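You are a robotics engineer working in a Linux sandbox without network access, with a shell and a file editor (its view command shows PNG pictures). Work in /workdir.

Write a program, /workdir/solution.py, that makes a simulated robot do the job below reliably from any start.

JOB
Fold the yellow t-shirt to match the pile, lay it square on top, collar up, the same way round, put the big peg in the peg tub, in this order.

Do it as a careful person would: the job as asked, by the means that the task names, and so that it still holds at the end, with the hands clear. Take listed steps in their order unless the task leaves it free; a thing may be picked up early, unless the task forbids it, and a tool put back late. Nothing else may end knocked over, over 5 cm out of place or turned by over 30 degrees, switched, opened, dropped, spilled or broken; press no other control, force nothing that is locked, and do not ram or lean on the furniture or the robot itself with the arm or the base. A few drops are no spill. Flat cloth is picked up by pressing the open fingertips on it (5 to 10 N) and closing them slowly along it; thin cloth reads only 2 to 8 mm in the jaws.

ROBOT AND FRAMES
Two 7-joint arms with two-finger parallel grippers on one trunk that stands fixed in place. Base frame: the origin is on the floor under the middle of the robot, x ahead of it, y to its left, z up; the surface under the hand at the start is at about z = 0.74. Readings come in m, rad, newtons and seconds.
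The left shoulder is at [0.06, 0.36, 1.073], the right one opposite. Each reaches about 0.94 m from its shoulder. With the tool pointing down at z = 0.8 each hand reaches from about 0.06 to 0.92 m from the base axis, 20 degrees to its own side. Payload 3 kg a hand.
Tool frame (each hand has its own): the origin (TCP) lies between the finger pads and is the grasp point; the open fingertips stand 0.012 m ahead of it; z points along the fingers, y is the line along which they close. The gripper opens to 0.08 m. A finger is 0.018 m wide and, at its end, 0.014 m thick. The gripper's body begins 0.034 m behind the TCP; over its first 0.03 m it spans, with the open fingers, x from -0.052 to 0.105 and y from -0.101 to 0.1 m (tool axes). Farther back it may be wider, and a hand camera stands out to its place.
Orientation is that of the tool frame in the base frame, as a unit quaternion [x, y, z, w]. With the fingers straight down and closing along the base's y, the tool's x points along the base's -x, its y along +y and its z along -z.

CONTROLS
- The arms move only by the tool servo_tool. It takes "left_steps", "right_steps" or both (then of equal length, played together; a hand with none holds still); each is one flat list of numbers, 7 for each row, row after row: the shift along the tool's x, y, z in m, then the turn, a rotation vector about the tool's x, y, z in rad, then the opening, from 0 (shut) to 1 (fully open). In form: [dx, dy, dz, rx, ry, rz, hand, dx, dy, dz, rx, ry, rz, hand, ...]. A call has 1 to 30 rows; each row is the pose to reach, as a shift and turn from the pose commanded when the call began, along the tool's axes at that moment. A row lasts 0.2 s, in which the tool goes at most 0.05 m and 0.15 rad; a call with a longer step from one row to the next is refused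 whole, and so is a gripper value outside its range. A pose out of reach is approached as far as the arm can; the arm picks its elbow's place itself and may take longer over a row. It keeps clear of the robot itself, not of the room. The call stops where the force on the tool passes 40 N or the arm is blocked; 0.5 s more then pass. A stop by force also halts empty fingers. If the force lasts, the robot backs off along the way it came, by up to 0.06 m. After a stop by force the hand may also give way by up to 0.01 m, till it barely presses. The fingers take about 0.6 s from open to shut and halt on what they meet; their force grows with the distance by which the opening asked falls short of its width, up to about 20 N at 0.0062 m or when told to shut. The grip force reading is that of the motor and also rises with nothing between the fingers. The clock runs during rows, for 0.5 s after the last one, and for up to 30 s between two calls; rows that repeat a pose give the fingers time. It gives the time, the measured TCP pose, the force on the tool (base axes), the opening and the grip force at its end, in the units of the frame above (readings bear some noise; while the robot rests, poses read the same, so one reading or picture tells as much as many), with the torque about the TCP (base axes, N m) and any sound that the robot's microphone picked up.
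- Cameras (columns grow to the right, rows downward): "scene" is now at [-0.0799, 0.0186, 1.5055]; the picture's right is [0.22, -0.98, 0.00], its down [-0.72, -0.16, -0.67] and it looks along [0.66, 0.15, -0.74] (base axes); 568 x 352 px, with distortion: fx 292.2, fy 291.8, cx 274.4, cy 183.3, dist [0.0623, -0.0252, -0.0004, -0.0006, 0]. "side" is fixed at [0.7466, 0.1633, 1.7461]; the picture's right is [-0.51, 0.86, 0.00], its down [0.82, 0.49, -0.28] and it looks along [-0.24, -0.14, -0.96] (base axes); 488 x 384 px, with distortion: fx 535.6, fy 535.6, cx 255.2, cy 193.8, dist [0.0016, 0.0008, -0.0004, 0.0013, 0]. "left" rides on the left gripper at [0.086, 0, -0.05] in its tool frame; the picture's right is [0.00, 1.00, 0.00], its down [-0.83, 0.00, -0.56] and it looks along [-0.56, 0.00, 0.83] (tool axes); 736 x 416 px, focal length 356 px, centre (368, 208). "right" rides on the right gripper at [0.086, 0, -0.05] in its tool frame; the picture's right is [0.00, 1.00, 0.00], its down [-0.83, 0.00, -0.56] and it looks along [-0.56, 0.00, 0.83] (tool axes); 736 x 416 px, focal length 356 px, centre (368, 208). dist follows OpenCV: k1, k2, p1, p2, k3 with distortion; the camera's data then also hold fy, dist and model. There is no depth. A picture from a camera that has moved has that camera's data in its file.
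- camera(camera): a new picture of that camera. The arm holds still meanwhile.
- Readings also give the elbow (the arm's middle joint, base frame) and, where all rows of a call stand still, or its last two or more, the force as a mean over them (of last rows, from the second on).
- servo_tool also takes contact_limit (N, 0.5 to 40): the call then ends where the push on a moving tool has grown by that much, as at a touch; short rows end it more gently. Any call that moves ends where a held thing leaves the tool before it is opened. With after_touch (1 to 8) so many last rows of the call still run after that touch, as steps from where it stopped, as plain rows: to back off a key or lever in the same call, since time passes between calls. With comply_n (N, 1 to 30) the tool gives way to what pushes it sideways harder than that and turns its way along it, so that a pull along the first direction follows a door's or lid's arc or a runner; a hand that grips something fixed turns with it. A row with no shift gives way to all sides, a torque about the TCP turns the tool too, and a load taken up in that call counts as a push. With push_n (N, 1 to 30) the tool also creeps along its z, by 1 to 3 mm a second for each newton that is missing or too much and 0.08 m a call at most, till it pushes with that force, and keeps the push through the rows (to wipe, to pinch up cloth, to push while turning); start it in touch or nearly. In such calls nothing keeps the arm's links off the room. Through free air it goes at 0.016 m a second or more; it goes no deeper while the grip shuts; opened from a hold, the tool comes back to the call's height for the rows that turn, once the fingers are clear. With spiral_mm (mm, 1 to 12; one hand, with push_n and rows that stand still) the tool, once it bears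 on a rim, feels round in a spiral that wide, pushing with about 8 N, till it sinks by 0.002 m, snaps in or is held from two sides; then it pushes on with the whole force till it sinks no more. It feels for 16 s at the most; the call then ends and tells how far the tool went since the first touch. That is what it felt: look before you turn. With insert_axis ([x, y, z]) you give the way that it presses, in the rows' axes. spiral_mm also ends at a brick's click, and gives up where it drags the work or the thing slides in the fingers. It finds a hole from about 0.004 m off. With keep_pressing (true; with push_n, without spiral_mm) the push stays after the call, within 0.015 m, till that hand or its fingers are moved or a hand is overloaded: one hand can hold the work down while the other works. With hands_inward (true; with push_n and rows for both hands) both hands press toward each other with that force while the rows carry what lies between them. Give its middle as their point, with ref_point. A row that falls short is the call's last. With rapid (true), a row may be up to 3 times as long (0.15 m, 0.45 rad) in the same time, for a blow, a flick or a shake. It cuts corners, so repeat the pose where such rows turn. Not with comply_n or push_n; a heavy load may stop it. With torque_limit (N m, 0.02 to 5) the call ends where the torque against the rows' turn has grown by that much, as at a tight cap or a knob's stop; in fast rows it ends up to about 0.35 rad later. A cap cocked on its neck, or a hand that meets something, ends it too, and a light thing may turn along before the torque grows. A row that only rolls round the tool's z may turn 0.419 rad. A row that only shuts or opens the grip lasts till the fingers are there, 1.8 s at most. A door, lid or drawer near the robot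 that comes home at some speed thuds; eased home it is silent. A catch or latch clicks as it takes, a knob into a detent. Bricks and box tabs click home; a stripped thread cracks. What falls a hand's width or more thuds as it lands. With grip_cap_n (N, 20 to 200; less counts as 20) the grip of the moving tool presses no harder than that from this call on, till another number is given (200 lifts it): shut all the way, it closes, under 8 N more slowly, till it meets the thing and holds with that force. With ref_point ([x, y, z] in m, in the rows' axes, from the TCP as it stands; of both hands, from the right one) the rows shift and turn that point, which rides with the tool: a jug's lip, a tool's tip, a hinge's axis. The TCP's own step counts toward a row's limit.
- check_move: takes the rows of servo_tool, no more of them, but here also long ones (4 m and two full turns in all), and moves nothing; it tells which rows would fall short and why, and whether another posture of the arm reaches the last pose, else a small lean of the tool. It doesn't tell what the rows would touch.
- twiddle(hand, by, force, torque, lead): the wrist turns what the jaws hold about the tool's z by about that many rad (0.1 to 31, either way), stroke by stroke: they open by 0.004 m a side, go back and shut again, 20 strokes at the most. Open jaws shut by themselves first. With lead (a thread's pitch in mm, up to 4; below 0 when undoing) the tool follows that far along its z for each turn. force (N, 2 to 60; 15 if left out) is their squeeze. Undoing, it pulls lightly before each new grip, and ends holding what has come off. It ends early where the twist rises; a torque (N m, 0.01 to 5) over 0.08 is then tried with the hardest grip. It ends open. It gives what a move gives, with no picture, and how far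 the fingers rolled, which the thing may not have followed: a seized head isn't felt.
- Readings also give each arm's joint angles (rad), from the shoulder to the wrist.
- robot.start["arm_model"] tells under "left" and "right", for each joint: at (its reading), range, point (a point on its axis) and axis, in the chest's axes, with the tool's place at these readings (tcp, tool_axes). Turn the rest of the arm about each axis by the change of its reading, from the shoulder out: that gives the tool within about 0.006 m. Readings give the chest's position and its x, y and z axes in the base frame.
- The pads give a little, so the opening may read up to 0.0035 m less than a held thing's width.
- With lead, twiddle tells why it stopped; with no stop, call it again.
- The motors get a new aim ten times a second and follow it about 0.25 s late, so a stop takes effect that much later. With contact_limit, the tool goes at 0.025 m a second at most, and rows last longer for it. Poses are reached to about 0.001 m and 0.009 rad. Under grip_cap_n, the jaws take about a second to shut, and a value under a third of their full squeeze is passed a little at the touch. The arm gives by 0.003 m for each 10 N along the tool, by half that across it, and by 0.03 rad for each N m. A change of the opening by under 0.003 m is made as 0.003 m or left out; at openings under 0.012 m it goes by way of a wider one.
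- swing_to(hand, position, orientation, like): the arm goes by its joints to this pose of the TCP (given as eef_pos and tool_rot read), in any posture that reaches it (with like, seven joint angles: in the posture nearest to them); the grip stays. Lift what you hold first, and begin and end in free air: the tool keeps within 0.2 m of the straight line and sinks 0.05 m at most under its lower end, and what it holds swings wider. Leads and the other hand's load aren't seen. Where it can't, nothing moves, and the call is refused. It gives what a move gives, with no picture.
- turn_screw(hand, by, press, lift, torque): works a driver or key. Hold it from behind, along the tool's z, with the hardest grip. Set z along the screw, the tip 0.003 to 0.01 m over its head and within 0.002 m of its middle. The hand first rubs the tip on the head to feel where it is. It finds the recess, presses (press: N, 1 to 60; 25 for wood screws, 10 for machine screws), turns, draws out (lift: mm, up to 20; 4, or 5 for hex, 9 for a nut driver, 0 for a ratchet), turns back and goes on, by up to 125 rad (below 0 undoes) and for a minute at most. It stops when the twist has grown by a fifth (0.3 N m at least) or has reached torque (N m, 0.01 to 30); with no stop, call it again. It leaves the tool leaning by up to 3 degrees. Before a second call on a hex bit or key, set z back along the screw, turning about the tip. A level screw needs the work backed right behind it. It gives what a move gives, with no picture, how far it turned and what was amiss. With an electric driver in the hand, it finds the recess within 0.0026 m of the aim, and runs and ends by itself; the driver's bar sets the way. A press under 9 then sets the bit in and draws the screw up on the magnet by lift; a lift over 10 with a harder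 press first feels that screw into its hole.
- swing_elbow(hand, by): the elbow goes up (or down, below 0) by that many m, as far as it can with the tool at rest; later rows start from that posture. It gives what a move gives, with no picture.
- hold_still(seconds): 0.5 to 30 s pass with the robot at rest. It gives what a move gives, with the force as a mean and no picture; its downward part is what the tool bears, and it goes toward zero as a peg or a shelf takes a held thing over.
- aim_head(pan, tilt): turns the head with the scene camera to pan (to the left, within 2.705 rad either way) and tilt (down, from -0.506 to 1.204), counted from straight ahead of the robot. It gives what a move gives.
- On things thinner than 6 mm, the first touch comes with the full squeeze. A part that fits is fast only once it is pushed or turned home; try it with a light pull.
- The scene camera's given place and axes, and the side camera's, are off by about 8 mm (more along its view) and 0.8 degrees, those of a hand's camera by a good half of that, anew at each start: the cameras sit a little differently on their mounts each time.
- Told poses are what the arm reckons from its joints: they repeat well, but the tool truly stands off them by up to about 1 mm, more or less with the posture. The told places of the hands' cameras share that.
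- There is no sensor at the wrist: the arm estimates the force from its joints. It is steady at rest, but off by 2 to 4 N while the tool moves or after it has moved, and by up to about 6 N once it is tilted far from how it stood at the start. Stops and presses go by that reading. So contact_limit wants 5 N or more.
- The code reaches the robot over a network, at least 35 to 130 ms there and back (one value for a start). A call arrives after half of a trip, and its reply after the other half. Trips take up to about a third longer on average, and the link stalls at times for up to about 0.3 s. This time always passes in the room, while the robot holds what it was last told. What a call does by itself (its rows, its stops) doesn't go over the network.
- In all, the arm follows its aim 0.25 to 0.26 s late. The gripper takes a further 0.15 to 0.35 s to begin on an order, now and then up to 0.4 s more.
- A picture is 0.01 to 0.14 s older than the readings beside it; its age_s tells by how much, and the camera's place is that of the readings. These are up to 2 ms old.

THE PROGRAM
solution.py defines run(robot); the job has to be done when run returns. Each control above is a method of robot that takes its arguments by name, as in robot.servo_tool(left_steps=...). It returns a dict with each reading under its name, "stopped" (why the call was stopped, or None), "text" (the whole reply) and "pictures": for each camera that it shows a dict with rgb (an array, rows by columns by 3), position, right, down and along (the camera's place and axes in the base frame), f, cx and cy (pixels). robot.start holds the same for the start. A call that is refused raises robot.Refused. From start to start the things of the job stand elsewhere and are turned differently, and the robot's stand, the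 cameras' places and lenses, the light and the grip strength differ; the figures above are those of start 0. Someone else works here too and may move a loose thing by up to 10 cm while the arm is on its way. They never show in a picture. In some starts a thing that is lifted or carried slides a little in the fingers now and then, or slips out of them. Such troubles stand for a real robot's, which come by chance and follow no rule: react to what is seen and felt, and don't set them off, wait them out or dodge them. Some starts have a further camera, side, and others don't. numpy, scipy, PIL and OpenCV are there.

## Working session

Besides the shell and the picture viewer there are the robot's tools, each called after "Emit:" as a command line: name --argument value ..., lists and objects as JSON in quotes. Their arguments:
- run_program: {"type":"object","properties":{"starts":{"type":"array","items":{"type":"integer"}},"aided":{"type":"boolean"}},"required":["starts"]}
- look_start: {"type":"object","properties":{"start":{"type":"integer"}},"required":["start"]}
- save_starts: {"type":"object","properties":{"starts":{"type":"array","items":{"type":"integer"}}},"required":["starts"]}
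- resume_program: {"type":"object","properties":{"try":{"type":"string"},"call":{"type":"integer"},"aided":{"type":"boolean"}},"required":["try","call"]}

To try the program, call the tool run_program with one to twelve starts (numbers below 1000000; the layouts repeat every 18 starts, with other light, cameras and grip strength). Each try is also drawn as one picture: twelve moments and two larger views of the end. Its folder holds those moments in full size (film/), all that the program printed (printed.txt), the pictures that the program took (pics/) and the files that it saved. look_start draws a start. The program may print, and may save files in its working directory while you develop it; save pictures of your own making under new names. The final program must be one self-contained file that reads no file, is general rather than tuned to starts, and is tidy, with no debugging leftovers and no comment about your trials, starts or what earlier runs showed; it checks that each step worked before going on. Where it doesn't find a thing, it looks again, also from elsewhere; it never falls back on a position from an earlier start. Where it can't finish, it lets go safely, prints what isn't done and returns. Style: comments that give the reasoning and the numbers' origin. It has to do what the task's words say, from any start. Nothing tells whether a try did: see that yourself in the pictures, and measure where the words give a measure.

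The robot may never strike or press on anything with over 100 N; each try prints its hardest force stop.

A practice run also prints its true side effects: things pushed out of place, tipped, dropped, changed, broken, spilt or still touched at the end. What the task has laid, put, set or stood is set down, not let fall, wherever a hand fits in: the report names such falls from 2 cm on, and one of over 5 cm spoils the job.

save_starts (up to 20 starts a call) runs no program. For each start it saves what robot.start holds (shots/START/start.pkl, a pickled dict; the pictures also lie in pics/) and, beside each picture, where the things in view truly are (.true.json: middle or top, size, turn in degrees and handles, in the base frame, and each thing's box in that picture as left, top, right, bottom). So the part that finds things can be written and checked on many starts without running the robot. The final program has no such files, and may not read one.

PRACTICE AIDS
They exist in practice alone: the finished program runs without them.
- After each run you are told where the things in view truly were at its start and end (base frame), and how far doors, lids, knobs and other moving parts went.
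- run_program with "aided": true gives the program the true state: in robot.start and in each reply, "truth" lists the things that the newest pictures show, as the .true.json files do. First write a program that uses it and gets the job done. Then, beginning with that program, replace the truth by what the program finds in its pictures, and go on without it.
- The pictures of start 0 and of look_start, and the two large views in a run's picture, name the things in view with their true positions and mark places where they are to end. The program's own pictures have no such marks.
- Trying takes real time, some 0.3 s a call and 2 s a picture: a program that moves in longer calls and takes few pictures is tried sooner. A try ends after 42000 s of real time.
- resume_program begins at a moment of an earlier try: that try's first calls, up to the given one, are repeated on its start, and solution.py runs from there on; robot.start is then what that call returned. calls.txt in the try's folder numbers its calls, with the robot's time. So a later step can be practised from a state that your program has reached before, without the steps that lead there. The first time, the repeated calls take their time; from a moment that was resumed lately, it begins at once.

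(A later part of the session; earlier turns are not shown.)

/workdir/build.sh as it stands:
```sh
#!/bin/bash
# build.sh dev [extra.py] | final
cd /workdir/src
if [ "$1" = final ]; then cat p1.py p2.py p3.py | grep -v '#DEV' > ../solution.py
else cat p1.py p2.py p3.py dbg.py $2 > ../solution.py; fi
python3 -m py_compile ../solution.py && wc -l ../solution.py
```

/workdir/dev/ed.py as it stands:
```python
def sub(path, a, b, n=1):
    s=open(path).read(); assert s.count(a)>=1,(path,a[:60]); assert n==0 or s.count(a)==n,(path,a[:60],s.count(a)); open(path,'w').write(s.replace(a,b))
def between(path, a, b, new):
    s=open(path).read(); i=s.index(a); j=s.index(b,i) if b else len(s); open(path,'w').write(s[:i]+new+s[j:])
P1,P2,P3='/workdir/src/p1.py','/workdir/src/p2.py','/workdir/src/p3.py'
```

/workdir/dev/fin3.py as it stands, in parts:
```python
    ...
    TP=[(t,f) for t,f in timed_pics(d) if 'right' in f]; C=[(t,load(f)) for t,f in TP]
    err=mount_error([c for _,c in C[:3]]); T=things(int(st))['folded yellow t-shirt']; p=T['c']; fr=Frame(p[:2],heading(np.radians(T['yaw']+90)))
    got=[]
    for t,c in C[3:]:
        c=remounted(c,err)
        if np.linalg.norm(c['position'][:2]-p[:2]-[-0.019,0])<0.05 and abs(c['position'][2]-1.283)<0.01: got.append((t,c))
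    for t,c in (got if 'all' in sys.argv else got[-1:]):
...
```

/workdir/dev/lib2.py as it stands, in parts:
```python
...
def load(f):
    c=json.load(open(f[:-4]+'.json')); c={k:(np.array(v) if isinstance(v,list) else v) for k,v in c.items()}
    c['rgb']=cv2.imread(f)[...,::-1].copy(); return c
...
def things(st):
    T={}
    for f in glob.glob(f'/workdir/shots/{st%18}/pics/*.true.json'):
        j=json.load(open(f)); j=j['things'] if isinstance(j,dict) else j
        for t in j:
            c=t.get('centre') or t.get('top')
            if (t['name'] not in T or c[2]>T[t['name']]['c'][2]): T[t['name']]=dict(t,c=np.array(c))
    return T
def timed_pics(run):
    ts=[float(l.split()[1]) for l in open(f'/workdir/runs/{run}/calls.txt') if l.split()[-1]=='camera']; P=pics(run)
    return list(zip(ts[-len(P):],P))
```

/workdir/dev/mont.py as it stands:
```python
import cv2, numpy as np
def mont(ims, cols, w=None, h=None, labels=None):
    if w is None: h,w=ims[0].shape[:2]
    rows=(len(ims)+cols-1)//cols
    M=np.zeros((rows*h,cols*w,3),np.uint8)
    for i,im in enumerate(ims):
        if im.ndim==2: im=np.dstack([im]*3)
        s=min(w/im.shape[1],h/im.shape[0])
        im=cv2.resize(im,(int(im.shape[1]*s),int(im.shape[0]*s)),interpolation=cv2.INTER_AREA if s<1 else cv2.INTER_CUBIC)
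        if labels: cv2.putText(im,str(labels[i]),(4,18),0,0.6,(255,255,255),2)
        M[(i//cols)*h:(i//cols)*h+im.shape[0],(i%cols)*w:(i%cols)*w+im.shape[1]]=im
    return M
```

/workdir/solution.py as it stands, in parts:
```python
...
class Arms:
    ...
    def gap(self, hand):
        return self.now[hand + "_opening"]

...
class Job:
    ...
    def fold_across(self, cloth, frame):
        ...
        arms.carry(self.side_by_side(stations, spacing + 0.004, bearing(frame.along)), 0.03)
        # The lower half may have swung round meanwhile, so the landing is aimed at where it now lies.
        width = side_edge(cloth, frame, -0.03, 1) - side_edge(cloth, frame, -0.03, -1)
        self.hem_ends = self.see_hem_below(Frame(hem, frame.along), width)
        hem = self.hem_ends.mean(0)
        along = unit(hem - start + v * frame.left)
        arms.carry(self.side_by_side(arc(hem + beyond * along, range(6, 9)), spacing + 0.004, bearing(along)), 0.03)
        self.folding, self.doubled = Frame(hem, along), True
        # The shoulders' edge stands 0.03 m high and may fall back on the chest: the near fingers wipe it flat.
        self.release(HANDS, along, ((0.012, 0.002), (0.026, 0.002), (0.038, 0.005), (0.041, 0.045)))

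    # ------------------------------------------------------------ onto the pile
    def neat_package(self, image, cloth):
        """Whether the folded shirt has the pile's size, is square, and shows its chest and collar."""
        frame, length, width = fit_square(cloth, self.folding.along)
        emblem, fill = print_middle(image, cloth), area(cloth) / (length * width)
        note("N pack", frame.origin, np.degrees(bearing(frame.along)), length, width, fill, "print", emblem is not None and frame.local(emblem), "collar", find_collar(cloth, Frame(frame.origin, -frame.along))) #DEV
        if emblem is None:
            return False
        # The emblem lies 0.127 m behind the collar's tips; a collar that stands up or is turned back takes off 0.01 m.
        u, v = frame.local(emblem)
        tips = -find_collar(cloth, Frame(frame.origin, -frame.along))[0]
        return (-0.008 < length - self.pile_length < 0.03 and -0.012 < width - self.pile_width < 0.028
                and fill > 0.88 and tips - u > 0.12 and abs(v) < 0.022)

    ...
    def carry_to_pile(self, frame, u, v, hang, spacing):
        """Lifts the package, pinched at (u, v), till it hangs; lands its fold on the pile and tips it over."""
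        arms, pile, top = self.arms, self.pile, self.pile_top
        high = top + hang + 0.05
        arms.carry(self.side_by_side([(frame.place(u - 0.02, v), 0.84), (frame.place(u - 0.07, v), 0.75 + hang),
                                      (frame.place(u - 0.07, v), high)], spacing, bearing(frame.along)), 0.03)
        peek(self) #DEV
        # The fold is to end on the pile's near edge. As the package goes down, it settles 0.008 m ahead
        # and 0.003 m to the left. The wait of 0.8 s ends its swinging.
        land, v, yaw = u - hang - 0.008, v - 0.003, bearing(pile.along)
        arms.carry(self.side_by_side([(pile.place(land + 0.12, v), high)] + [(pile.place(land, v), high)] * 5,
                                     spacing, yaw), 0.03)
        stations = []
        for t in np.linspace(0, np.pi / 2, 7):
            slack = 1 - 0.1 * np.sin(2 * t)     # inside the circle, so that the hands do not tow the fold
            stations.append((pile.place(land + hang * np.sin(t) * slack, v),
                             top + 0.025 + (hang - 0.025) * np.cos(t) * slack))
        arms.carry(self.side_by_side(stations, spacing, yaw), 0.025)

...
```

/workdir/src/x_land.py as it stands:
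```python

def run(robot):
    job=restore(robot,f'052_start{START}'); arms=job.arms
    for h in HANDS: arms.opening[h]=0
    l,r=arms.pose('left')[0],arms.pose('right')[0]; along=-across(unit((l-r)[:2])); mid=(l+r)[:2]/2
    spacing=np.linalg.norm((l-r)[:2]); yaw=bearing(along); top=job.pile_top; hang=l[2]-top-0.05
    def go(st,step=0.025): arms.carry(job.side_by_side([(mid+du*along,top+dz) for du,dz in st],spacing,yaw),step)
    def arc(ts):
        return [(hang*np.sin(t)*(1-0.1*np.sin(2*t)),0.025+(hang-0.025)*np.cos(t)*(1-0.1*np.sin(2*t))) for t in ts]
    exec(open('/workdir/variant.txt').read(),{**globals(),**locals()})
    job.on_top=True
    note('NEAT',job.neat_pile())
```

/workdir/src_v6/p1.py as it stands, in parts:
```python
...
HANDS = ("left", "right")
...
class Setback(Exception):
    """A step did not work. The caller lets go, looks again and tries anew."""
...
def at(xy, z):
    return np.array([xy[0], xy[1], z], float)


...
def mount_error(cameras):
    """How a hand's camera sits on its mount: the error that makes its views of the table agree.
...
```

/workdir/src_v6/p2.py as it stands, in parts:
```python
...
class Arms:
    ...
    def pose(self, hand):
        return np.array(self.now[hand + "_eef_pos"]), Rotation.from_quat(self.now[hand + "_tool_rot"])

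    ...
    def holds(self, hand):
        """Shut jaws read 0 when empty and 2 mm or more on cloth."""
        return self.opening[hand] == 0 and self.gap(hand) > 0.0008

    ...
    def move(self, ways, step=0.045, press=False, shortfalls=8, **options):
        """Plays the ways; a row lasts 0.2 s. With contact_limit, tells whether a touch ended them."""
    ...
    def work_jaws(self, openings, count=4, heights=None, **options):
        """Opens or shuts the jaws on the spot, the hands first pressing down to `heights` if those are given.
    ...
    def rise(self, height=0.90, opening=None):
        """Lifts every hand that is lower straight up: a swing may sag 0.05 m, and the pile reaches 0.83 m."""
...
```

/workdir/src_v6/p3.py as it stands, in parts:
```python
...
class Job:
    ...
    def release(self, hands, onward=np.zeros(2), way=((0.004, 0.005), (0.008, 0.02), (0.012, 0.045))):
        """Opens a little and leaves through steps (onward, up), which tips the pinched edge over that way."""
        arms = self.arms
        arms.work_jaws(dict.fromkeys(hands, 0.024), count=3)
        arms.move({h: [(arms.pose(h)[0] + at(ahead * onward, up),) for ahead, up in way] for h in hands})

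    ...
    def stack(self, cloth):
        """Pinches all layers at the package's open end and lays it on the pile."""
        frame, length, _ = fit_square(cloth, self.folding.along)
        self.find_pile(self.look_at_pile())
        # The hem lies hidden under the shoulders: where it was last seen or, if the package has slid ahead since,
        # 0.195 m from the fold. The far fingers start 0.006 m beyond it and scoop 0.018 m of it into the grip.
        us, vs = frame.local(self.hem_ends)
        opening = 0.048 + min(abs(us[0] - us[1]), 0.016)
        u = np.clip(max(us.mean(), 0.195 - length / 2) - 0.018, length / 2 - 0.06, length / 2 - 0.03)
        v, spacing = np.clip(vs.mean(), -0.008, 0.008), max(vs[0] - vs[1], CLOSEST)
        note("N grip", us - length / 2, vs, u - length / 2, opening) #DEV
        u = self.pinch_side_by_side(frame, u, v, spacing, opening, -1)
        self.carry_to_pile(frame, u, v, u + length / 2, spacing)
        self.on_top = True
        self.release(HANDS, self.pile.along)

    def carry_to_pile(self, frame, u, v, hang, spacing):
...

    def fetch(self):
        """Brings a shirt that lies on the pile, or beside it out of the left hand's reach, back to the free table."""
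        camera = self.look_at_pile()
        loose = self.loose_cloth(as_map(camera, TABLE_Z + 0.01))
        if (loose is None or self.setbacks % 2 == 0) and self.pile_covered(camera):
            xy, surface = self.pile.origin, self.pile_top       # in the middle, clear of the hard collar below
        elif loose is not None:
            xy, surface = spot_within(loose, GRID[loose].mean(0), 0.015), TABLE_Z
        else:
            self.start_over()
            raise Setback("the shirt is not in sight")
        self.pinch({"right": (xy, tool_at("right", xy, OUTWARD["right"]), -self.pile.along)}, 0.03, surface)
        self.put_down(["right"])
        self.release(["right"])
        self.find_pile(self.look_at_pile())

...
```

```bash
cd /workdir; python3 dev/fin6.py 059:657 060:665; grep " move " runs/059_start657/log.txt | sed -n 5,5p | cut -c8-190 | sed 's/q\[[^]]*\]//g'
```

```text
059:657 -0.0008 0.0093 0.0039 0.0158 print 0.0233 -0.0101 | corners u [-0.101 -0.094  0.097  0.113] neck u 0.093 z 0.783 top 0.818
060:665 -0.0060 0.0100 0.0060 0.0060 print 0.0327 -0.0124 | corners u [-0.091 -0.086  0.105  0.118] neck u 0.099 z 0.783 top 0.819
  move t=300.4 l [ 0.482 -0.107  0.806] F[0 2 4] o0.0 g29 | r [ 0.45  -0.252  0.806] F[-1  0  3] o0.0 g23 | 
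```

View /workdir/pics/a.jpg

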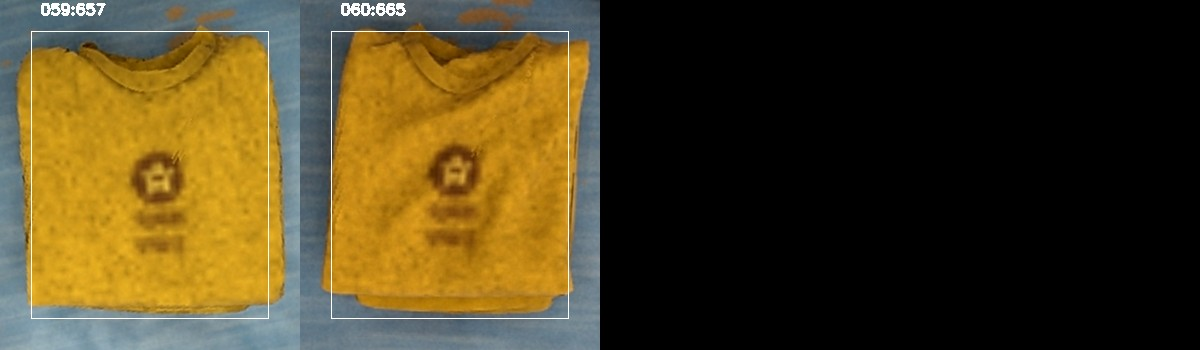

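```bash
cd /workdir; cat > variant.txt <<'E'
go(arc(np.radians([0,15,30,45,60,75,90])))
P={h:arms.pose(h)[0][:2] for h in HANDS}
job.release(HANDS,along,((0.002,0.01),(0.004,0.03),(0.004,0.045)))
arms.work_jaws(dict.fromkeys(HANDS,0.001),count=3)
arms.move({h:[(at(P[h]+0.004*along,top+0.02),)] for h in HANDS},contact_limit=8)
arms.rise()
E
```

```text
(no output)
```

Emit:
resume_program --try "052_start657" --call 138 --aided true

```text
start 657: the program ran to its end; ended at 312 s after 12 calls; force stops 0; side effects: none; picture: runs/061_start657/film.png
truly, at the start (base frame, m): yellow t-shirt middle [0.433, 0.315, 0.762], its own corners (two of the hem, then the upper outer ends) [[0.382, 0.292, 0.743], [0.437, 0.32, 0.742], [0.464, 0.252, 0.741], [0.39, 0.43, 0.742]], the middle of its top edge [0.479, 0.349, 0.742], 22% lying open; big peg middle [0.616, -0.028, 0.748], turned 124.0 degrees; peg tub top [0.58, -0.37, 0.744], turned -90.0 degrees; folded yellow t-shirt middle [0.402, -0.166, 0.771], turned -103.0 degrees; folded yellow t-shirt middle [0.399, -0.176, 0.75], turned -106.0 degrees; peg tub middle [0.58, -0.37, 0.765], turned -90.0 degrees
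truly, at the end (base frame, m): yellow t-shirt middle [0.396, -0.17, 0.794], its own corners (two of the hem, then the upper outer ends) [[0.488, -0.117, 0.789], [0.462, -0.217, 0.793], [0.394, -0.237, 0.798], [0.416, -0.147, 0.786]], the middle of its top edge [0.487, -0.185, 0.783], 29% lying open; big peg middle [0.671, -0.111, 0.748], turned 119.0 degrees; peg tub top [0.58, -0.37, 0.744], turned -90.0 degrees
```

Emit:
resume_program --try "052_start665" --call 118 --aided true

```text
start 665: the program ran to its end; ended at 278 s after 10 calls; force stops 0; side effects: none; picture: runs/062_start665/film.png
truly, at the start (base frame, m): yellow t-shirt middle [0.627, 0.283, 0.762], its own corners (two of the hem, then the upper outer ends) [[0.572, 0.272, 0.743], [0.632, 0.288, 0.742], [0.645, 0.216, 0.741], [0.609, 0.405, 0.742]], the middle of its top edge [0.679, 0.308, 0.742], 22% lying open; big peg middle [0.811, -0.098, 0.748], turned -65.0 degrees; peg tub top [0.73, -0.32, 0.744], turned -90.0 degrees; folded yellow t-shirt middle [0.52, -0.155, 0.771], turned -88.0 degrees; folded yellow t-shirt middle [0.52, -0.162, 0.75], turned -90.0 degrees; peg tub middle [0.73, -0.32, 0.765], turned -90.0 degrees
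truly, at the end (base frame, m): yellow t-shirt middle [0.56, -0.161, 0.809], its own corners (two of the hem, then the upper outer ends) [[0.565, -0.135, 0.783], [0.496, -0.178, 0.783], [0.548, -0.213, 0.79], [0.589, -0.18, 0.782]], the middle of its top edge [0.606, -0.232, 0.783], 18% lying open; big peg middle [0.811, -0.098, 0.748], turned -65.0 degrees; peg tub top [0.73, -0.32, 0.744], turned -90.0 degrees; folded yellow t-shirt middle [0.52, -0.155, 0.771], turned -87.0 degrees
```

```bash
cd /workdir; python3 dev/fin6.py 061:657 062:665; for r in 061_start657 062_start665; do grep " move " runs/$r/log.txt | sed -n 5,5p | cut -c8-230 | sed 's/q\[[^]]*\]//g'; done
```

```text
061:657 -0.0005 0.0011 0.0040 0.0148 print 0.0176 -0.0117 | corners u [-0.104 -0.096  0.102  0.103] neck u 0.087 z 0.783 top 0.817
062:665 -0.0005 0.0011 0.0040 0.0148 print 0.0176 -0.0117 | corners u [-0.238 -0.194 -0.041  0.004] neck u -0.034 z 0.783 top 0.817
  move t=301.3 l [ 0.478 -0.105  0.804] F[0 2 6] o0.0 g29 | r [ 0.447 -0.251  0.804] F[0 0 5] o0.0 g23 | 
  move t=267.4 l [ 0.581 -0.092  0.805] F[-1  0  2] o0.0 g0 | r [ 0.582 -0.232  0.807] F[-1 -1  4] o6.1 g18 | stopped in row 2 (right hand): the force on the tool changed by as much a
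```

View /workdir/pics/a.jpg

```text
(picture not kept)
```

```bash
cd /workdir; python3 - <<'E'
exec(open('/workdir/dev/ed.py').read())
sub(P3,'''        self.on_top = True
        self.release(HANDS, self.pile.along)
''','''        self.on_top = True
        self.pat_flat()
''')
sub(P3,'''    def fetch(self):''','''    def pat_flat(self):
        """Lets go on the pile and pats down the pinch's ridge, which would shorten the shirt by 0.015 m."""
        arms, along, top = self.arms, self.pile.along, self.pile_top
        ridge = {h: arms.pose(h)[0][:2] + 0.003 * along for h in HANDS}
        self.release(HANDS, along, ((0.002, 0.006),))
        # The ridge swells and clings between the fingers, so they open further before they rise and shut.
        arms.move({h: [(at(xy, top + 0.035), None, 0.042), (None,), (None,), (at(xy, top + 0.10),)]
                   for h, xy in ridge.items()}, 0.025)
        arms.work_jaws(dict.fromkeys(HANDS, 0))
        if any(arms.holds(h) for h in HANDS):
            raise Setback("the shirt clings to the fingers")
        # Slanting ahead, the fingers push the slack out to the collar. More slant would tow the whole shirt.
        arms.move({h: [(at(xy, top + 0.05),), (at(xy + 0.008 * along, top + 0.021),)] for h, xy in ridge.items()},
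                  contact_limit=8)
        arms.rise()

    def fetch(self):''')
E
cat > variant.txt <<'E'
go(arc(np.radians([0,15,30,45,60,75,90])))
job.pat_flat()
E
./build.sh dev x_land.py
```

```text
1465 ../solution.py
```

Emit:
resume_program --try "052_start657" --call 138 --aided true

```text
start 657: the program ran to its end; ended at 317 s after 13 calls; force stops 0; side effects: none; picture: runs/063_start657/film.png
truly, at the start (base frame, m): yellow t-shirt middle [0.433, 0.315, 0.762], its own corners (two of the hem, then the upper outer ends) [[0.382, 0.292, 0.743], [0.437, 0.32, 0.742], [0.464, 0.252, 0.741], [0.39, 0.43, 0.742]], the middle of its top edge [0.479, 0.349, 0.742], 22% lying open; big peg middle [0.616, -0.028, 0.748], turned 124.0 degrees; peg tub top [0.58, -0.37, 0.744], turned -90.0 degrees; folded yellow t-shirt middle [0.402, -0.166, 0.771], turned -103.0 degrees; folded yellow t-shirt middle [0.399, -0.176, 0.75], turned -106.0 degrees; peg tub middle [0.58, -0.37, 0.765], turned -90.0 degrees
truly, at the end (base frame, m): yellow t-shirt middle [0.396, -0.17, 0.794], its own corners (two of the hem, then the upper outer ends) [[0.486, -0.116, 0.789], [0.462, -0.217, 0.791], [0.394, -0.237, 0.798], [0.416, -0.147, 0.786]], the middle of its top edge [0.488, -0.184, 0.783], 29% lying open; big peg middle [0.671, -0.111, 0.748], turned 119.0 degrees; peg tub top [0.58, -0.37, 0.744], turned -90.0 degrees
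```

Emit:
resume_program --try "052_start665" --call 118 --aided true

```text
start 665: the program ran to its end; ended at 281 s after 13 calls; force stops 0; side effects: none; picture: runs/064_start665/film.png
truly, at the start (base frame, m): yellow t-shirt middle [0.627, 0.283, 0.762], its own corners (two of the hem, then the upper outer ends) [[0.572, 0.272, 0.743], [0.632, 0.288, 0.742], [0.645, 0.216, 0.741], [0.609, 0.405, 0.742]], the middle of its top edge [0.679, 0.308, 0.742], 22% lying open; big peg middle [0.811, -0.098, 0.748], turned -65.0 degrees; peg tub top [0.73, -0.32, 0.744], turned -90.0 degrees; folded yellow t-shirt middle [0.52, -0.155, 0.771], turned -88.0 degrees; folded yellow t-shirt middle [0.52, -0.162, 0.75], turned -90.0 degrees; peg tub middle [0.73, -0.32, 0.765], turned -90.0 degrees
truly, at the end (base frame, m): yellow t-shirt middle [0.52, -0.157, 0.795], its own corners (two of the hem, then the upper outer ends) [[0.601, -0.129, 0.795], [0.606, -0.198, 0.795], [0.531, -0.21, 0.797], [0.549, -0.118, 0.791]], the middle of its top edge [0.61, -0.158, 0.783], 27% lying open; big peg middle [0.811, -0.098, 0.748], turned -65.0 degrees; peg tub top [0.73, -0.32, 0.744], turned -90.0 degrees
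```

```bash
cd /workdir; python3 dev/fin6.py 063:657 064:665; for r in 063_start657 064_start665; do grep " move " runs/$r/log.txt | sed -n 5,6p | cut -c8-230 | sed 's/q\[[^]]*\]//g'; done
```

```text
063:657 -0.0011 0.0046 0.0045 0.0141 print 0.0188 -0.0124 | corners u [-0.104 -0.096  0.098  0.103] neck u 0.088 z 0.783 top 0.817
064:665 -0.0060 0.0060 -0.0000 0.0060 print 0.0257 -0.0110 | corners u [-0.099 -0.093  0.103  0.108] neck u 0.090 z 0.783 top 0.815
  move t=301.2 l [ 0.477 -0.105  0.882] F[ 0  0 -1] o0.0 g0 | r [ 0.445 -0.251  0.882] F[-1 -1  1] o0.6 g0 | 
  move t=305.5 l [ 0.485 -0.106  0.806] F[2 1 3] o0.0 g0 | r [ 0.453 -0.251  0.804] F[-1  2  5] o0.7 g0 | stopped in row 3 (right hand): the force on the tool changed by as much a
  move t=266.4 l [ 0.58  -0.092  0.882] F[-1  0 -1] o0.0 g13 | r [ 0.58  -0.233  0.883] F[-1 -1 -2] o0.0 g20 | 
  move t=270.2 l [ 0.589 -0.093  0.805] F[-2  0  2] o0.0 g13 | r [ 0.588 -0.232  0.804] F[-2  0  2] o0.0 g19 | 
```

View /workdir/pics/a.jpg

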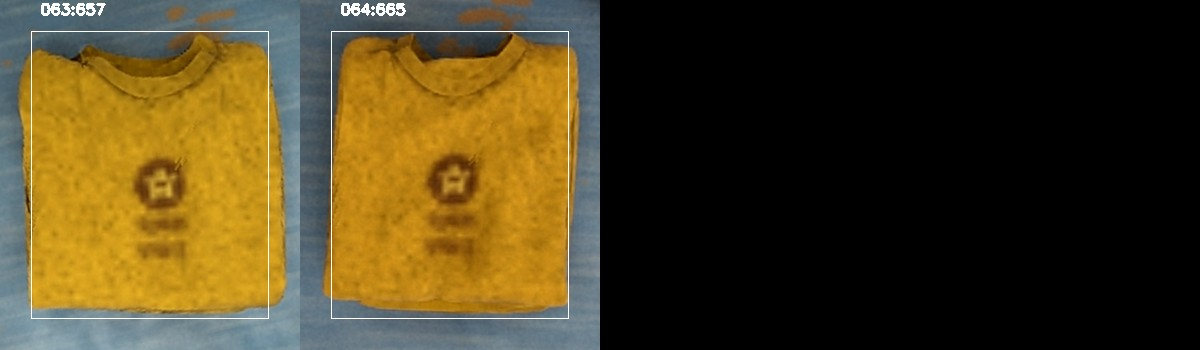

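```bash
cd /workdir; python3 - <<'E'
exec(open('/workdir/dev/ed.py').read())
sub(P3,'''        arms.work_jaws(dict.fromkeys(HANDS, 0))
        if any(arms.holds(h) for h in HANDS):
            raise Setback("the shirt clings''','''        arms.work_jaws(dict.fromkeys(HANDS, 0), count=7)
        if any(arms.gap(h) > 0.0015 and arms.now[h + "_gripper_force"] > 5 for h in HANDS):
            raise Setback("the shirt clings''')
sub(P3,'''        # The shoulders' edge stands 0.03 m high and may fall back on the chest: the near fingers wipe it flat.
        self.release(HANDS, along, ((0.012, 0.002), (0.026, 0.002), (0.038, 0.005), (0.041, 0.045)))''',
'''        # The shoulders' edge stands 0.03 m high and may fall back on the chest: the near fingers wipe it flat.
        # A longer wipe would drag the shoulders ahead of the collar and crease the chest.
        self.release(HANDS, along, ((0.012, 0.002), (0.024, 0.002), (0.033, 0.007), (0.037, 0.045)))''')
sub(P3,"it settles 0.008 m ahead","it settles 0.011 m ahead")
sub(P3,"u - hang - 0.008,","u - hang - 0.011,")
sub(P3,"return (-0.008 < length - self.pile_length","return (-0.011 < length - self.pile_length")
E
./build.sh final; awk 'length>120' solution.py | wc -l; grep -n "note(\|peek\|DEV\|truth\|checkpoint\|open(" solution.py; python3 -m pyflakes solution.py 2>/dev/null; python3 - <<'E'
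import ast,re
s=open('/workdir/solution.py').read(); t=ast.parse(s)
names=[n.name for n in ast.walk(t) if isinstance(n,(ast.FunctionDef,ast.ClassDef))]+[x.id for n in t.body if isinstance(n,ast.Assign) for tt in n.targets for x in ast.walk(tt) if isinstance(x,ast.Name)]
print('unused:',[n for n in names if len(re.findall(r'\b'+n+r'\b',s))<2])
E
rm -rf src_v6; cp -r src src_v6; cp solution.py src_v6/final.py
```

```text
1385 ../solution.py
0
unused: ['run']
```

Emit:
run_program --starts '[1012,1013,1014,1015,1016,1017,1018,1019,1020,1021,1024,1025]'

```text
start 1012: the program ran to its end; ended at 332 s after 164 calls; force stops 0; side effects: none; picture: runs/065_start1012/film.png
truly, at the start (base frame, m): yellow t-shirt middle [0.474, 0.211, 0.762], its own corners (two of the hem, then the upper outer ends) [[0.423, 0.189, 0.743], [0.479, 0.216, 0.742], [0.505, 0.147, 0.741], [0.435, 0.327, 0.742]], the middle of its top edge [0.522, 0.244, 0.742], 22% lying open; big peg middle [0.657, -0.204, 0.748], turned 100.0 degrees; peg tub top [0.68, -0.42, 0.744], turned -90.0 degrees; folded yellow t-shirt middle [0.46, -0.277, 0.771], turned -85.0 degrees; folded yellow t-shirt middle [0.462, -0.282, 0.75], turned -87.0 degrees; peg tub middle [0.68, -0.42, 0.765], turned -90.0 degrees
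truly, at the end (base frame, m): yellow t-shirt middle [0.45, -0.283, 0.795], its own corners (two of the hem, then the upper outer ends) [[0.527, -0.25, 0.792], [0.533, -0.302, 0.792], [0.475, -0.343, 0.792], [0.479, -0.243, 0.79]], the middle of its top edge [0.542, -0.283, 0.783], 26% lying open; big peg middle [0.683, -0.422, 0.752], turned 108.0 degrees; peg tub top [0.68, -0.42, 0.744], turned -90.0 degrees

start 1013: the program ran to its end; ended at 1119 s after 533 calls; force stops 0; side effects: none; picture: runs/065_start1013/film.png
truly, at the start (base frame, m): yellow t-shirt middle [0.539, 0.324, 0.762], its own corners (two of the hem, then the upper outer ends) [[0.485, 0.312, 0.743], [0.544, 0.329, 0.742], [0.559, 0.257, 0.741], [0.518, 0.446, 0.742]], the middle of its top edge [0.591, 0.35, 0.742], 22% lying open; big peg middle [0.831, -0.209, 0.748], turned 159.0 degrees; peg tub top [0.73, -0.32, 0.744], turned -90.0 degrees; folded yellow t-shirt middle [0.52, -0.198, 0.771], turned -88.0 degrees; folded yellow t-shirt middle [0.52, -0.205, 0.75], turned -90.0 degrees; peg tub middle [0.73, -0.32, 0.765], turned -90.0 degrees
truly, at the end (base frame, m): yellow t-shirt middle [0.517, -0.191, 0.796], its own corners (two of the hem, then the upper outer ends) [[0.613, -0.157, 0.789], [0.6, -0.243, 0.786], [0.533, -0.238, 0.802], [0.511, -0.118, 0.79]], the middle of its top edge [0.613, -0.216, 0.783], 27% lying open; big peg middle [0.731, -0.322, 0.752], turned -45.0 degrees; peg tub top [0.73, -0.32, 0.744], turned -90.0 degrees

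start 1014: the program ran to its end; ended at 870 s after 408 calls; force stops 0; side effects: none; picture: runs/065_start1014/film.png
truly, at the start (base frame, m): yellow t-shirt middle [0.501, 0.388, 0.762], its own corners (two of the hem, then the upper outer ends) [[0.452, 0.36, 0.743], [0.504, 0.394, 0.742], [0.539, 0.329, 0.741], [0.447, 0.499, 0.742]], the middle of its top edge [0.543, 0.427, 0.742], 22% lying open; big peg middle [0.761, 0.064, 0.748], turned -83.0 degrees; peg tub top [0.68, -0.27, 0.744], turned -90.0 degrees; folded yellow t-shirt middle [0.46, -0.225, 0.771], turned -85.0 degrees; folded yellow t-shirt middle [0.462, -0.23, 0.75], turned -88.0 degrees; peg tub middle [0.68, -0.27, 0.765], turned -90.0 degrees
truly, at the end (base frame, m): yellow t-shirt middle [0.45, -0.23, 0.795], its own corners (two of the hem, then the upper outer ends) [[0.528, -0.17, 0.794], [0.537, -0.249, 0.789], [0.465, -0.278, 0.792], [0.461, -0.183, 0.798]], the middle of its top edge [0.539, -0.226, 0.783], 27% lying open; big peg middle [0.682, -0.27, 0.752], turned 172.0 degrees; peg tub top [0.68, -0.27, 0.744], turned -90.0 degrees

start 1015: the program ran to its end; ended at 311 s after 146 calls; force stops 0; side effects: none; picture: runs/065_start1015/film.png
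truly, at the start (base frame, m): yellow t-shirt middle [0.594, 0.213, 0.762], its own corners (two of the hem, then the upper outer ends) [[0.54, 0.199, 0.743], [0.599, 0.219, 0.742], [0.616, 0.147, 0.741], [0.57, 0.334, 0.742]], the middle of its top edge [0.645, 0.241, 0.742], 22% lying open; big peg middle [0.65, -0.145, 0.748], turned -138.0 degrees; peg tub top [0.68, -0.37, 0.744], turned -90.0 degrees; folded yellow t-shirt middle [0.459, -0.281, 0.771], turned -94.0 degrees; folded yellow t-shirt middle [0.457, -0.294, 0.75], turned -97.0 degrees; peg tub middle [0.68, -0.37, 0.765], turned -90.0 degrees
truly, at the end (base frame, m): yellow t-shirt middle [0.447, -0.283, 0.794], its own corners (two of the hem, then the upper outer ends) [[0.527, -0.252, 0.797], [0.527, -0.331, 0.789], [0.456, -0.323, 0.798], [0.47, -0.247, 0.788]], the middle of its top edge [0.537, -0.295, 0.783], 27% lying open; big peg middle [0.68, -0.368, 0.752], turned 163.0 degrees; peg tub top [0.68, -0.37, 0.744], turned -90.0 degrees

start 1016: the program ran to its end; ended at 349 s after 159 calls; force stops 0; side effects: none; picture: runs/065_start1016/film.png
truly, at the start (base frame, m): yellow t-shirt middle [0.487, 0.113, 0.762], its own corners (two of the hem, then the upper outer ends) [[0.432, 0.105, 0.743], [0.492, 0.117, 0.742], [0.5, 0.044, 0.741], [0.478, 0.235, 0.742]], the middle of its top edge [0.541, 0.133, 0.742], 22% lying open; big peg middle [0.595, -0.121, 0.748], turned 50.0 degrees; peg tub top [0.63, -0.47, 0.744], turned -90.0 degrees; folded yellow t-shirt middle [0.424, -0.367, 0.771], turned -90.0 degrees; peg tub middle [0.63, -0.47, 0.765], turned -90.0 degrees; folded yellow t-shirt middle [0.423, -0.376, 0.75], turned -93.0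 degrees
truly, at the end (base frame, m): yellow t-shirt middle [0.422, -0.363, 0.795], its own corners (two of the hem, then the upper outer ends) [[0.503, -0.344, 0.798], [0.506, -0.394, 0.797], [0.43, -0.409, 0.798], [0.437, -0.303, 0.791]], the middle of its top edge [0.515, -0.374, 0.785], 25% lying open; big peg middle [0.631, -0.47, 0.752], turned 157.0 degrees; peg tub top [0.63, -0.47, 0.744], turned -90.0 degrees

start 1017: the program ran to its end; ended at 418 s after 187 calls; force stops 0; side effects: none; picture: runs/065_start1017/film.png
truly, at the start (base frame, m): yellow t-shirt middle [0.433, 0.315, 0.762], its own corners (two of the hem, then the upper outer ends) [[0.382, 0.292, 0.743], [0.437, 0.32, 0.742], [0.464, 0.252, 0.741], [0.39, 0.43, 0.742]], the middle of its top edge [0.479, 0.349, 0.742], 22% lying open; big peg middle [0.616, -0.028, 0.748], turned 124.0 degrees; peg tub top [0.58, -0.37, 0.744], turned -90.0 degrees; folded yellow t-shirt middle [0.403, -0.166, 0.771], turned -103.0 degrees; peg tub middle [0.58, -0.37, 0.765], turned -90.0 degrees; folded yellow t-shirt middle [0.399, -0.176, 0.75], turned -106.0 degrees
truly, at the end (base frame, m): yellow t-shirt middle [0.395, -0.164, 0.794], its own corners (two of the hem, then the upper outer ends) [[0.483, -0.137, 0.796], [0.472, -0.23, 0.79], [0.386, -0.229, 0.79], [0.418, -0.118, 0.79]], the middle of its top edge [0.491, -0.195, 0.783], 29% lying open; big peg middle [0.581, -0.372, 0.752], turned 97.0 degrees; peg tub top [0.58, -0.37, 0.744], turned -90.0 degrees

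start 1018: the program ran to its end; ended at 567 s after 263 calls; force stops 0; side effects: none; picture: runs/065_start1018/film.png
truly, at the start (base frame, m): yellow t-shirt middle [0.501, 0.436, 0.762], its own corners (two of the hem, then the upper outer ends) [[0.452, 0.409, 0.743], [0.504, 0.442, 0.742], [0.538, 0.377, 0.741], [0.448, 0.547, 0.742]], the middle of its top edge [0.544, 0.474, 0.742], 22% lying open; big peg middle [0.619, -0.097, 0.748], turned -74.0 degrees; peg tub top [0.63, -0.22, 0.744], turned -90.0 degrees; folded yellow t-shirt middle [0.415, -0.152, 0.771], turned -91.0 degrees; folded yellow t-shirt middle [0.413, -0.161, 0.75], turned -93.0 degrees; peg tub middle [0.63, -0.22, 0.765], turned -90.0 degrees
truly, at the end (base frame, m): yellow t-shirt middle [0.401, -0.155, 0.795], its own corners (two of the hem, then the upper outer ends) [[0.487, -0.113, 0.792], [0.485, -0.202, 0.796], [0.364, -0.203, 0.789], [0.423, -0.095, 0.79]], the middle of its top edge [0.515, -0.15, 0.783], 29% lying open; big peg middle [0.631, -0.221, 0.752], turned 1.0 degrees; peg tub top [0.63, -0.22, 0.744], turned -90.0 degrees

start 1019: the program ran to its end; ended at 345 s after 159 calls; force stops 0; side effects: none; picture: runs/065_start1019/film.png
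truly, at the start (base frame, m): yellow t-shirt middle [0.56, 0.16, 0.762], its own corners (two of the hem, then the upper outer ends) [[0.521, 0.12, 0.743], [0.562, 0.167, 0.742], [0.613, 0.114, 0.741], [0.478, 0.252, 0.742]], the middle of its top edge [0.591, 0.209, 0.742], 22% lying open; big peg middle [0.563, -0.169, 0.748], turned -4.0 degrees; peg tub top [0.63, -0.47, 0.744], turned -90.0 degrees; folded yellow t-shirt middle [0.403, -0.406, 0.771], turned -88.0 degrees; folded yellow t-shirt middle [0.402, -0.414, 0.75], turned -90.0 degrees; peg tub middle [0.63, -0.47, 0.765], turned -90.0 degrees
truly, at the end (base frame, m): yellow t-shirt middle [0.4, -0.411, 0.794], its own corners (two of the hem, then the upper outer ends) [[0.485, -0.373, 0.792], [0.486, -0.439, 0.792], [0.419, -0.456, 0.79], [0.415, -0.359, 0.79]], the middle of its top edge [0.5, -0.413, 0.785], 27% lying open; big peg middle [0.63, -0.468, 0.752], turned 154.0 degrees; peg tub top [0.63, -0.47, 0.744], turned -90.0 degrees

start 1020: the program ran to its end; ended at 730 s after 329 calls; force stops 0; side effects: none; picture: runs/065_start1020/film.png
truly, at the start (base frame, m): yellow t-shirt middle [0.428, 0.203, 0.762], its own corners (two of the hem, then the upper outer ends) [[0.377, 0.181, 0.743], [0.433, 0.208, 0.742], [0.459, 0.139, 0.741], [0.389, 0.319, 0.742]], the middle of its top edge [0.476, 0.236, 0.742], 22% lying open; big peg middle [0.618, -0.071, 0.748], turned 5.0 degrees; peg tub top [0.58, -0.37, 0.744], turned -90.0 degrees; peg tub middle [0.58, -0.37, 0.765], turned -90.0 degrees; folded yellow t-shirt middle [0.37, -0.244, 0.771], turned -87.0 degrees; folded yellow t-shirt middle [0.37, -0.251, 0.75], turned -90.0 degrees
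truly, at the end (base frame, m): yellow t-shirt middle [0.358, -0.25, 0.795], its own corners (two of the hem, then the upper outer ends) [[0.441, -0.208, 0.798], [0.44, -0.278, 0.794], [0.393, -0.33, 0.793], [0.371, -0.201, 0.79]], the middle of its top edge [0.445, -0.245, 0.785], 27% lying open; big peg middle [0.586, -0.373, 0.752], turned 130.0 degrees; peg tub top [0.58, -0.37, 0.744], turned -90.0 degrees

start 1021: the program ran to its end; ended at 342 s after 160 calls; force stops 0; side effects: none; picture: runs/065_start1021/film.png
truly, at the start (base frame, m): yellow t-shirt middle [0.473, 0.352, 0.762], its own corners (two of the hem, then the upper outer ends) [[0.431, 0.315, 0.743], [0.475, 0.358, 0.742], [0.522, 0.302, 0.741], [0.397, 0.449, 0.742]], the middle of its top edge [0.506, 0.399, 0.742], 22% lying open; big peg middle [0.579, -0.128, 0.748], turned -101.0 degrees; peg tub top [0.63, -0.32, 0.744], turned -90.0 degrees; peg tub middle [0.63, -0.32, 0.765], turned -90.0 degrees; folded yellow t-shirt middle [0.399, -0.242, 0.771], turned -88.0 degrees; folded yellow t-shirt middle [0.398, -0.25, 0.75], turned -91.0 degrees
truly, at the end (base frame, m): yellow t-shirt middle [0.393, -0.243, 0.795], its own corners (two of the hem, then the upper outer ends) [[0.465, -0.217, 0.798], [0.476, -0.26, 0.788], [0.412, -0.299, 0.79], [0.404, -0.197, 0.79]], the middle of its top edge [0.48, -0.244, 0.783], 25% lying open; big peg middle [0.633, -0.32, 0.752], turned -28.0 degrees; peg tub top [0.63, -0.32, 0.744], turned -90.0 degrees

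start 1024: the program ran to its end; ended at 327 s after 151 calls; force stops 0; side effects: none; picture: runs/065_start1024/film.png
truly, at the start (base frame, m): yellow t-shirt middle [0.48, 0.267, 0.762], its own corners (two of the hem, then the upper outer ends) [[0.431, 0.239, 0.743], [0.483, 0.273, 0.742], [0.518, 0.208, 0.741], [0.426, 0.378, 0.742]], the middle of its top edge [0.522, 0.306, 0.742], 22% lying open; big peg middle [0.697, -0.193, 0.748], turned -121.0 degrees; peg tub top [0.58, -0.37, 0.744], turned -90.0 degrees; peg tub middle [0.58, -0.37, 0.765], turned -90.0 degrees; folded yellow t-shirt middle [0.352, -0.332, 0.771], turned -88.0 degrees; folded yellow t-shirt middle [0.351, -0.339, 0.75], turned -90.0 degrees
truly, at the end (base frame, m): yellow t-shirt middle [0.343, -0.336, 0.795], its own corners (two of the hem, then the upper outer ends) [[0.421, -0.298, 0.793], [0.425, -0.372, 0.792], [0.357, -0.369, 0.799], [0.373, -0.304, 0.788]], the middle of its top edge [0.427, -0.332, 0.784], 28% lying open; big peg middle [0.581, -0.371, 0.752], turned -18.0 degrees; peg tub top [0.58, -0.37, 0.744], turned -90.0 degrees

start 1025: the program ran to its end; ended at 1471 s after 634 calls; force stops 0; side effects: none; picture: runs/065_start1025/film.png
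truly, at the start (base frame, m): yellow t-shirt middle [0.627, 0.283, 0.762], its own corners (two of the hem, then the upper outer ends) [[0.572, 0.272, 0.743], [0.632, 0.288, 0.742], [0.645, 0.216, 0.741], [0.609, 0.405, 0.742]], the middle of its top edge [0.679, 0.308, 0.742], 22% lying open; big peg middle [0.811, -0.098, 0.748], turned -65.0 degrees; peg tub top [0.73, -0.32, 0.744], turned -90.0 degrees; folded yellow t-shirt middle [0.52, -0.155, 0.771], turned -88.0 degrees; folded yellow t-shirt middle [0.52, -0.162, 0.75], turned -90.0 degrees; peg tub middle [0.73, -0.32, 0.765], turned -90.0 degrees
truly, at the end (base frame, m): yellow t-shirt middle [0.508, -0.16, 0.794], its own corners (two of the hem, then the upper outer ends) [[0.601, -0.117, 0.792], [0.588, -0.204, 0.79], [0.524, -0.214, 0.792], [0.529, -0.122, 0.79]], the middle of its top edge [0.598, -0.163, 0.784], 28% lying open; big peg middle [0.732, -0.32, 0.752], turned -81.0 degrees; peg tub top [0.731, -0.321, 0.744], turned -90.0 degrees
```

```bash
cd /workdir; cat runs/065_start*/printed.txt | head; python3 dev/fin3.py 065; grep -il "thud" runs/065_start*/* 2>/dev/null | head -3
```

```text
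1013 @1085 beyond the true pile: near -0.005 far -0.002 right -0.002 left 0.013 emblem [-0.008  0.001]
1014 @831 beyond the true pile: near -0.002 far -0.008 right 0.010 left -0.004 emblem [-0.009 -0.007]
1015 @272 beyond the true pile: near 0.001 far -0.014 right 0.005 left 0.002 emblem [-0.014 -0.002]
1016 @311 beyond the true pile: near -0.006 far -0.005 right -0.004 left 0.002 emblem [ 0.003 -0.001]
1017 @381 beyond the true pile: near -0.004 far -0.004 right 0.002 left 0.008 emblem [-0.006 -0.001]
1018 @528 beyond the true pile: near 0.002 far -0.011 right 0.011 left 0.002 emblem [-0.017  0.004]
1019 @306 beyond the true pile: near -0.006 far -0.002 right 0.008 left -0.003 emblem [-0.011 -0.006]
1020 @692 beyond the true pile: near -0.002 far -0.012 right 0.007 left -0.003 emblem [-0.017 -0.004]
1024 @290 beyond the true pile: near -0.001 far -0.014 right 0.006 left 0.003 emblem [-0.012 -0.001]
```

View /workdir/pics/a.jpg

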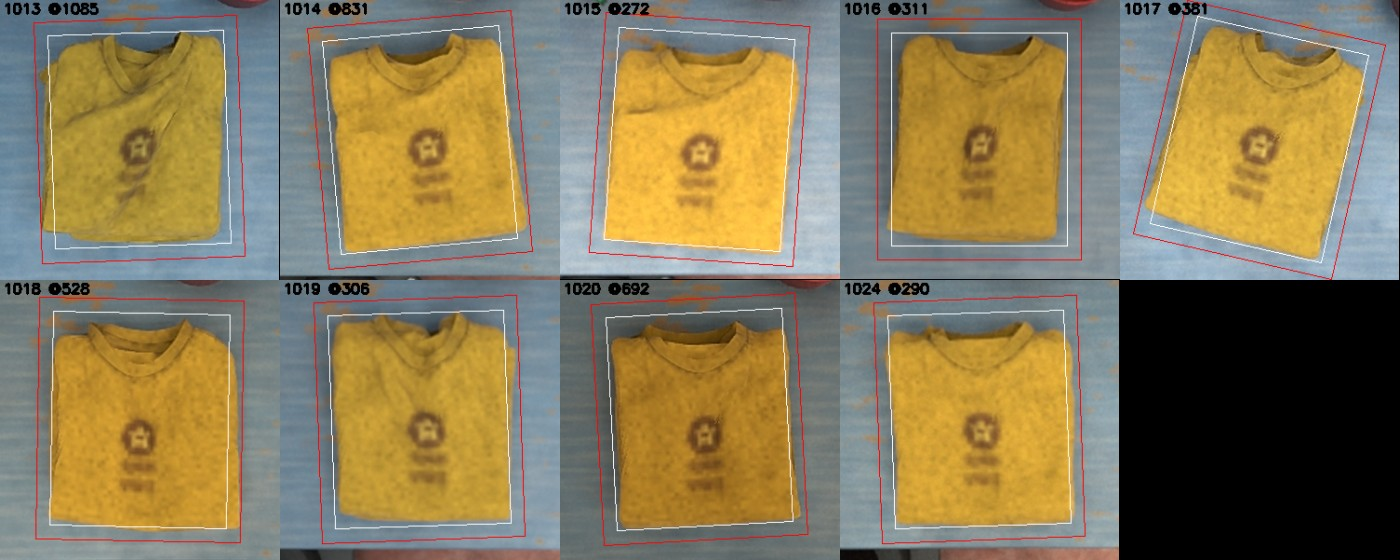

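```bash
cd /workdir; python3 - <<'E'
s=open('dev/fin3.py').read()
s=s.replace("err=mount_error([c for _,c in C[:3]]);","""S=[i for i in range(len(C)-2) if C[i][1]['down'][0]>0.8 and C[i][0]<200]; i0=S[-1] if S else 0; err=mount_error([c for _,c in C[i0:i0+3]]);""")
s=s.replace("for t,c in C[3:]:","for t,c in C[i0+3:]:").replace("<0.05 and abs(c['position'][2]-1.283)<0.01","<0.06 and abs(c['position'][2]-1.283)<0.012")
open('dev/fin3.py','w').write(s)
E
python3 - <<'E'
exec(open('/workdir/dev/lib2.py').read())
for st in (1012,1021,1025):
    d=f'065_start{st}'; p=things(st)['folded yellow t-shirt']['c']
    print(st,[(int(t),np.round(load(f)['position']-[p[0],p[1],0],3).tolist()) for t,f in timed_pics(d) if 'right' in f][-7:-3])
E
python3 dev/fin3.py 065 1012 1021 1025
```

```text
1012 [(294, [-0.018, 0.001, 1.283]), (296, [-0.018, -0.139, 1.283]), (299, [0.104, 0.036, 1.303]), (304, [0.239, 0.003, 0.901])]
1021 [(251, [-0.016, -0.001, 1.283]), (305, [-0.017, 0.002, 1.282]), (307, [-0.018, -0.138, 1.282]), (310, [0.166, 0.004, 1.303])]
1025 [(1386, [-0.018, 0.001, 1.283]), (1436, [-0.018, 0.0, 1.283]), (1438, [-0.017, -0.138, 1.283]), (1440, [0.045, -0.086, 1.303])]
1012 @294 beyond the true pile: near -0.003 far -0.011 right -0.000 left -0.003 emblem [-0.007 -0.001]
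1025 @1436 beyond the true pile: near -0.001 far -0.009 right 0.005 left 0.000 emblem [-0.01  -0.003]
```

```bash
cd /workdir; python3 dev/fin3.py 065 all 1012 1021 1025 1013 1014 1018 1020 2>&1 | cut -c1-130
```

```text
1012 @241 beyond the true pile: near -0.007 far -0.013 right -0.009 left -0.004 emblem [-0.026  0.005]
1012 @294 beyond the true pile: near -0.003 far -0.011 right -0.000 left -0.003 emblem [-0.007 -0.001]
1013 @1039 beyond the true pile: near -0.006 far -0.013 right -0.008 left -0.006 emblem [-0.027  0.004]
1013 @1085 beyond the true pile: near -0.006 far -0.004 right -0.002 left 0.011 emblem [-0.008  0.   ]
1014 @778 beyond the true pile: near -0.006 far -0.012 right -0.005 left -0.007 emblem [-0.025  0.004]
1014 @831 beyond the true pile: near -0.003 far -0.006 right 0.010 left -0.003 emblem [-0.008 -0.007]
1018 @481 beyond the true pile: near -0.003 far -0.016 right -0.004 left -0.009 emblem [-0.029  0.002]
1018 @528 beyond the true pile: near 0.004 far -0.011 right 0.011 left 0.002 emblem [-0.018  0.004]
1020 @643 beyond the true pile: near -0.005 far -0.012 right -0.005 left -0.006 emblem [-0.026  0.005]
1020 @692 beyond the true pile: near -0.002 far -0.012 right 0.007 left -0.004 emblem [-0.017 -0.004]
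1025 @624 beyond the true pile: near -0.009 far -0.010 right -0.008 left -0.005 emblem [-0.024  0.004]
1025 @686 beyond the true pile: near -0.005 far 0.005 right 0.014 left -0.002 emblem [-0.004 -0.   ]
1025 @687 beyond the true pile: near -0.005 far 0.005 right 0.012 left -0.002 emblem [-0.003 -0.   ]
1025 @722 beyond the true pile: near -0.009 far -0.010 right -0.008 left -0.005 emblem [-0.024  0.003]
1025 @1386 beyond the true pile: near -0.009 far -0.010 right -0.008 left -0.005 emblem [-0.024  0.003]
1025 @1436 beyond the true pile: near -0.001 far -0.009 right 0.005 left 0.000 emblem [-0.01  -0.003]
```

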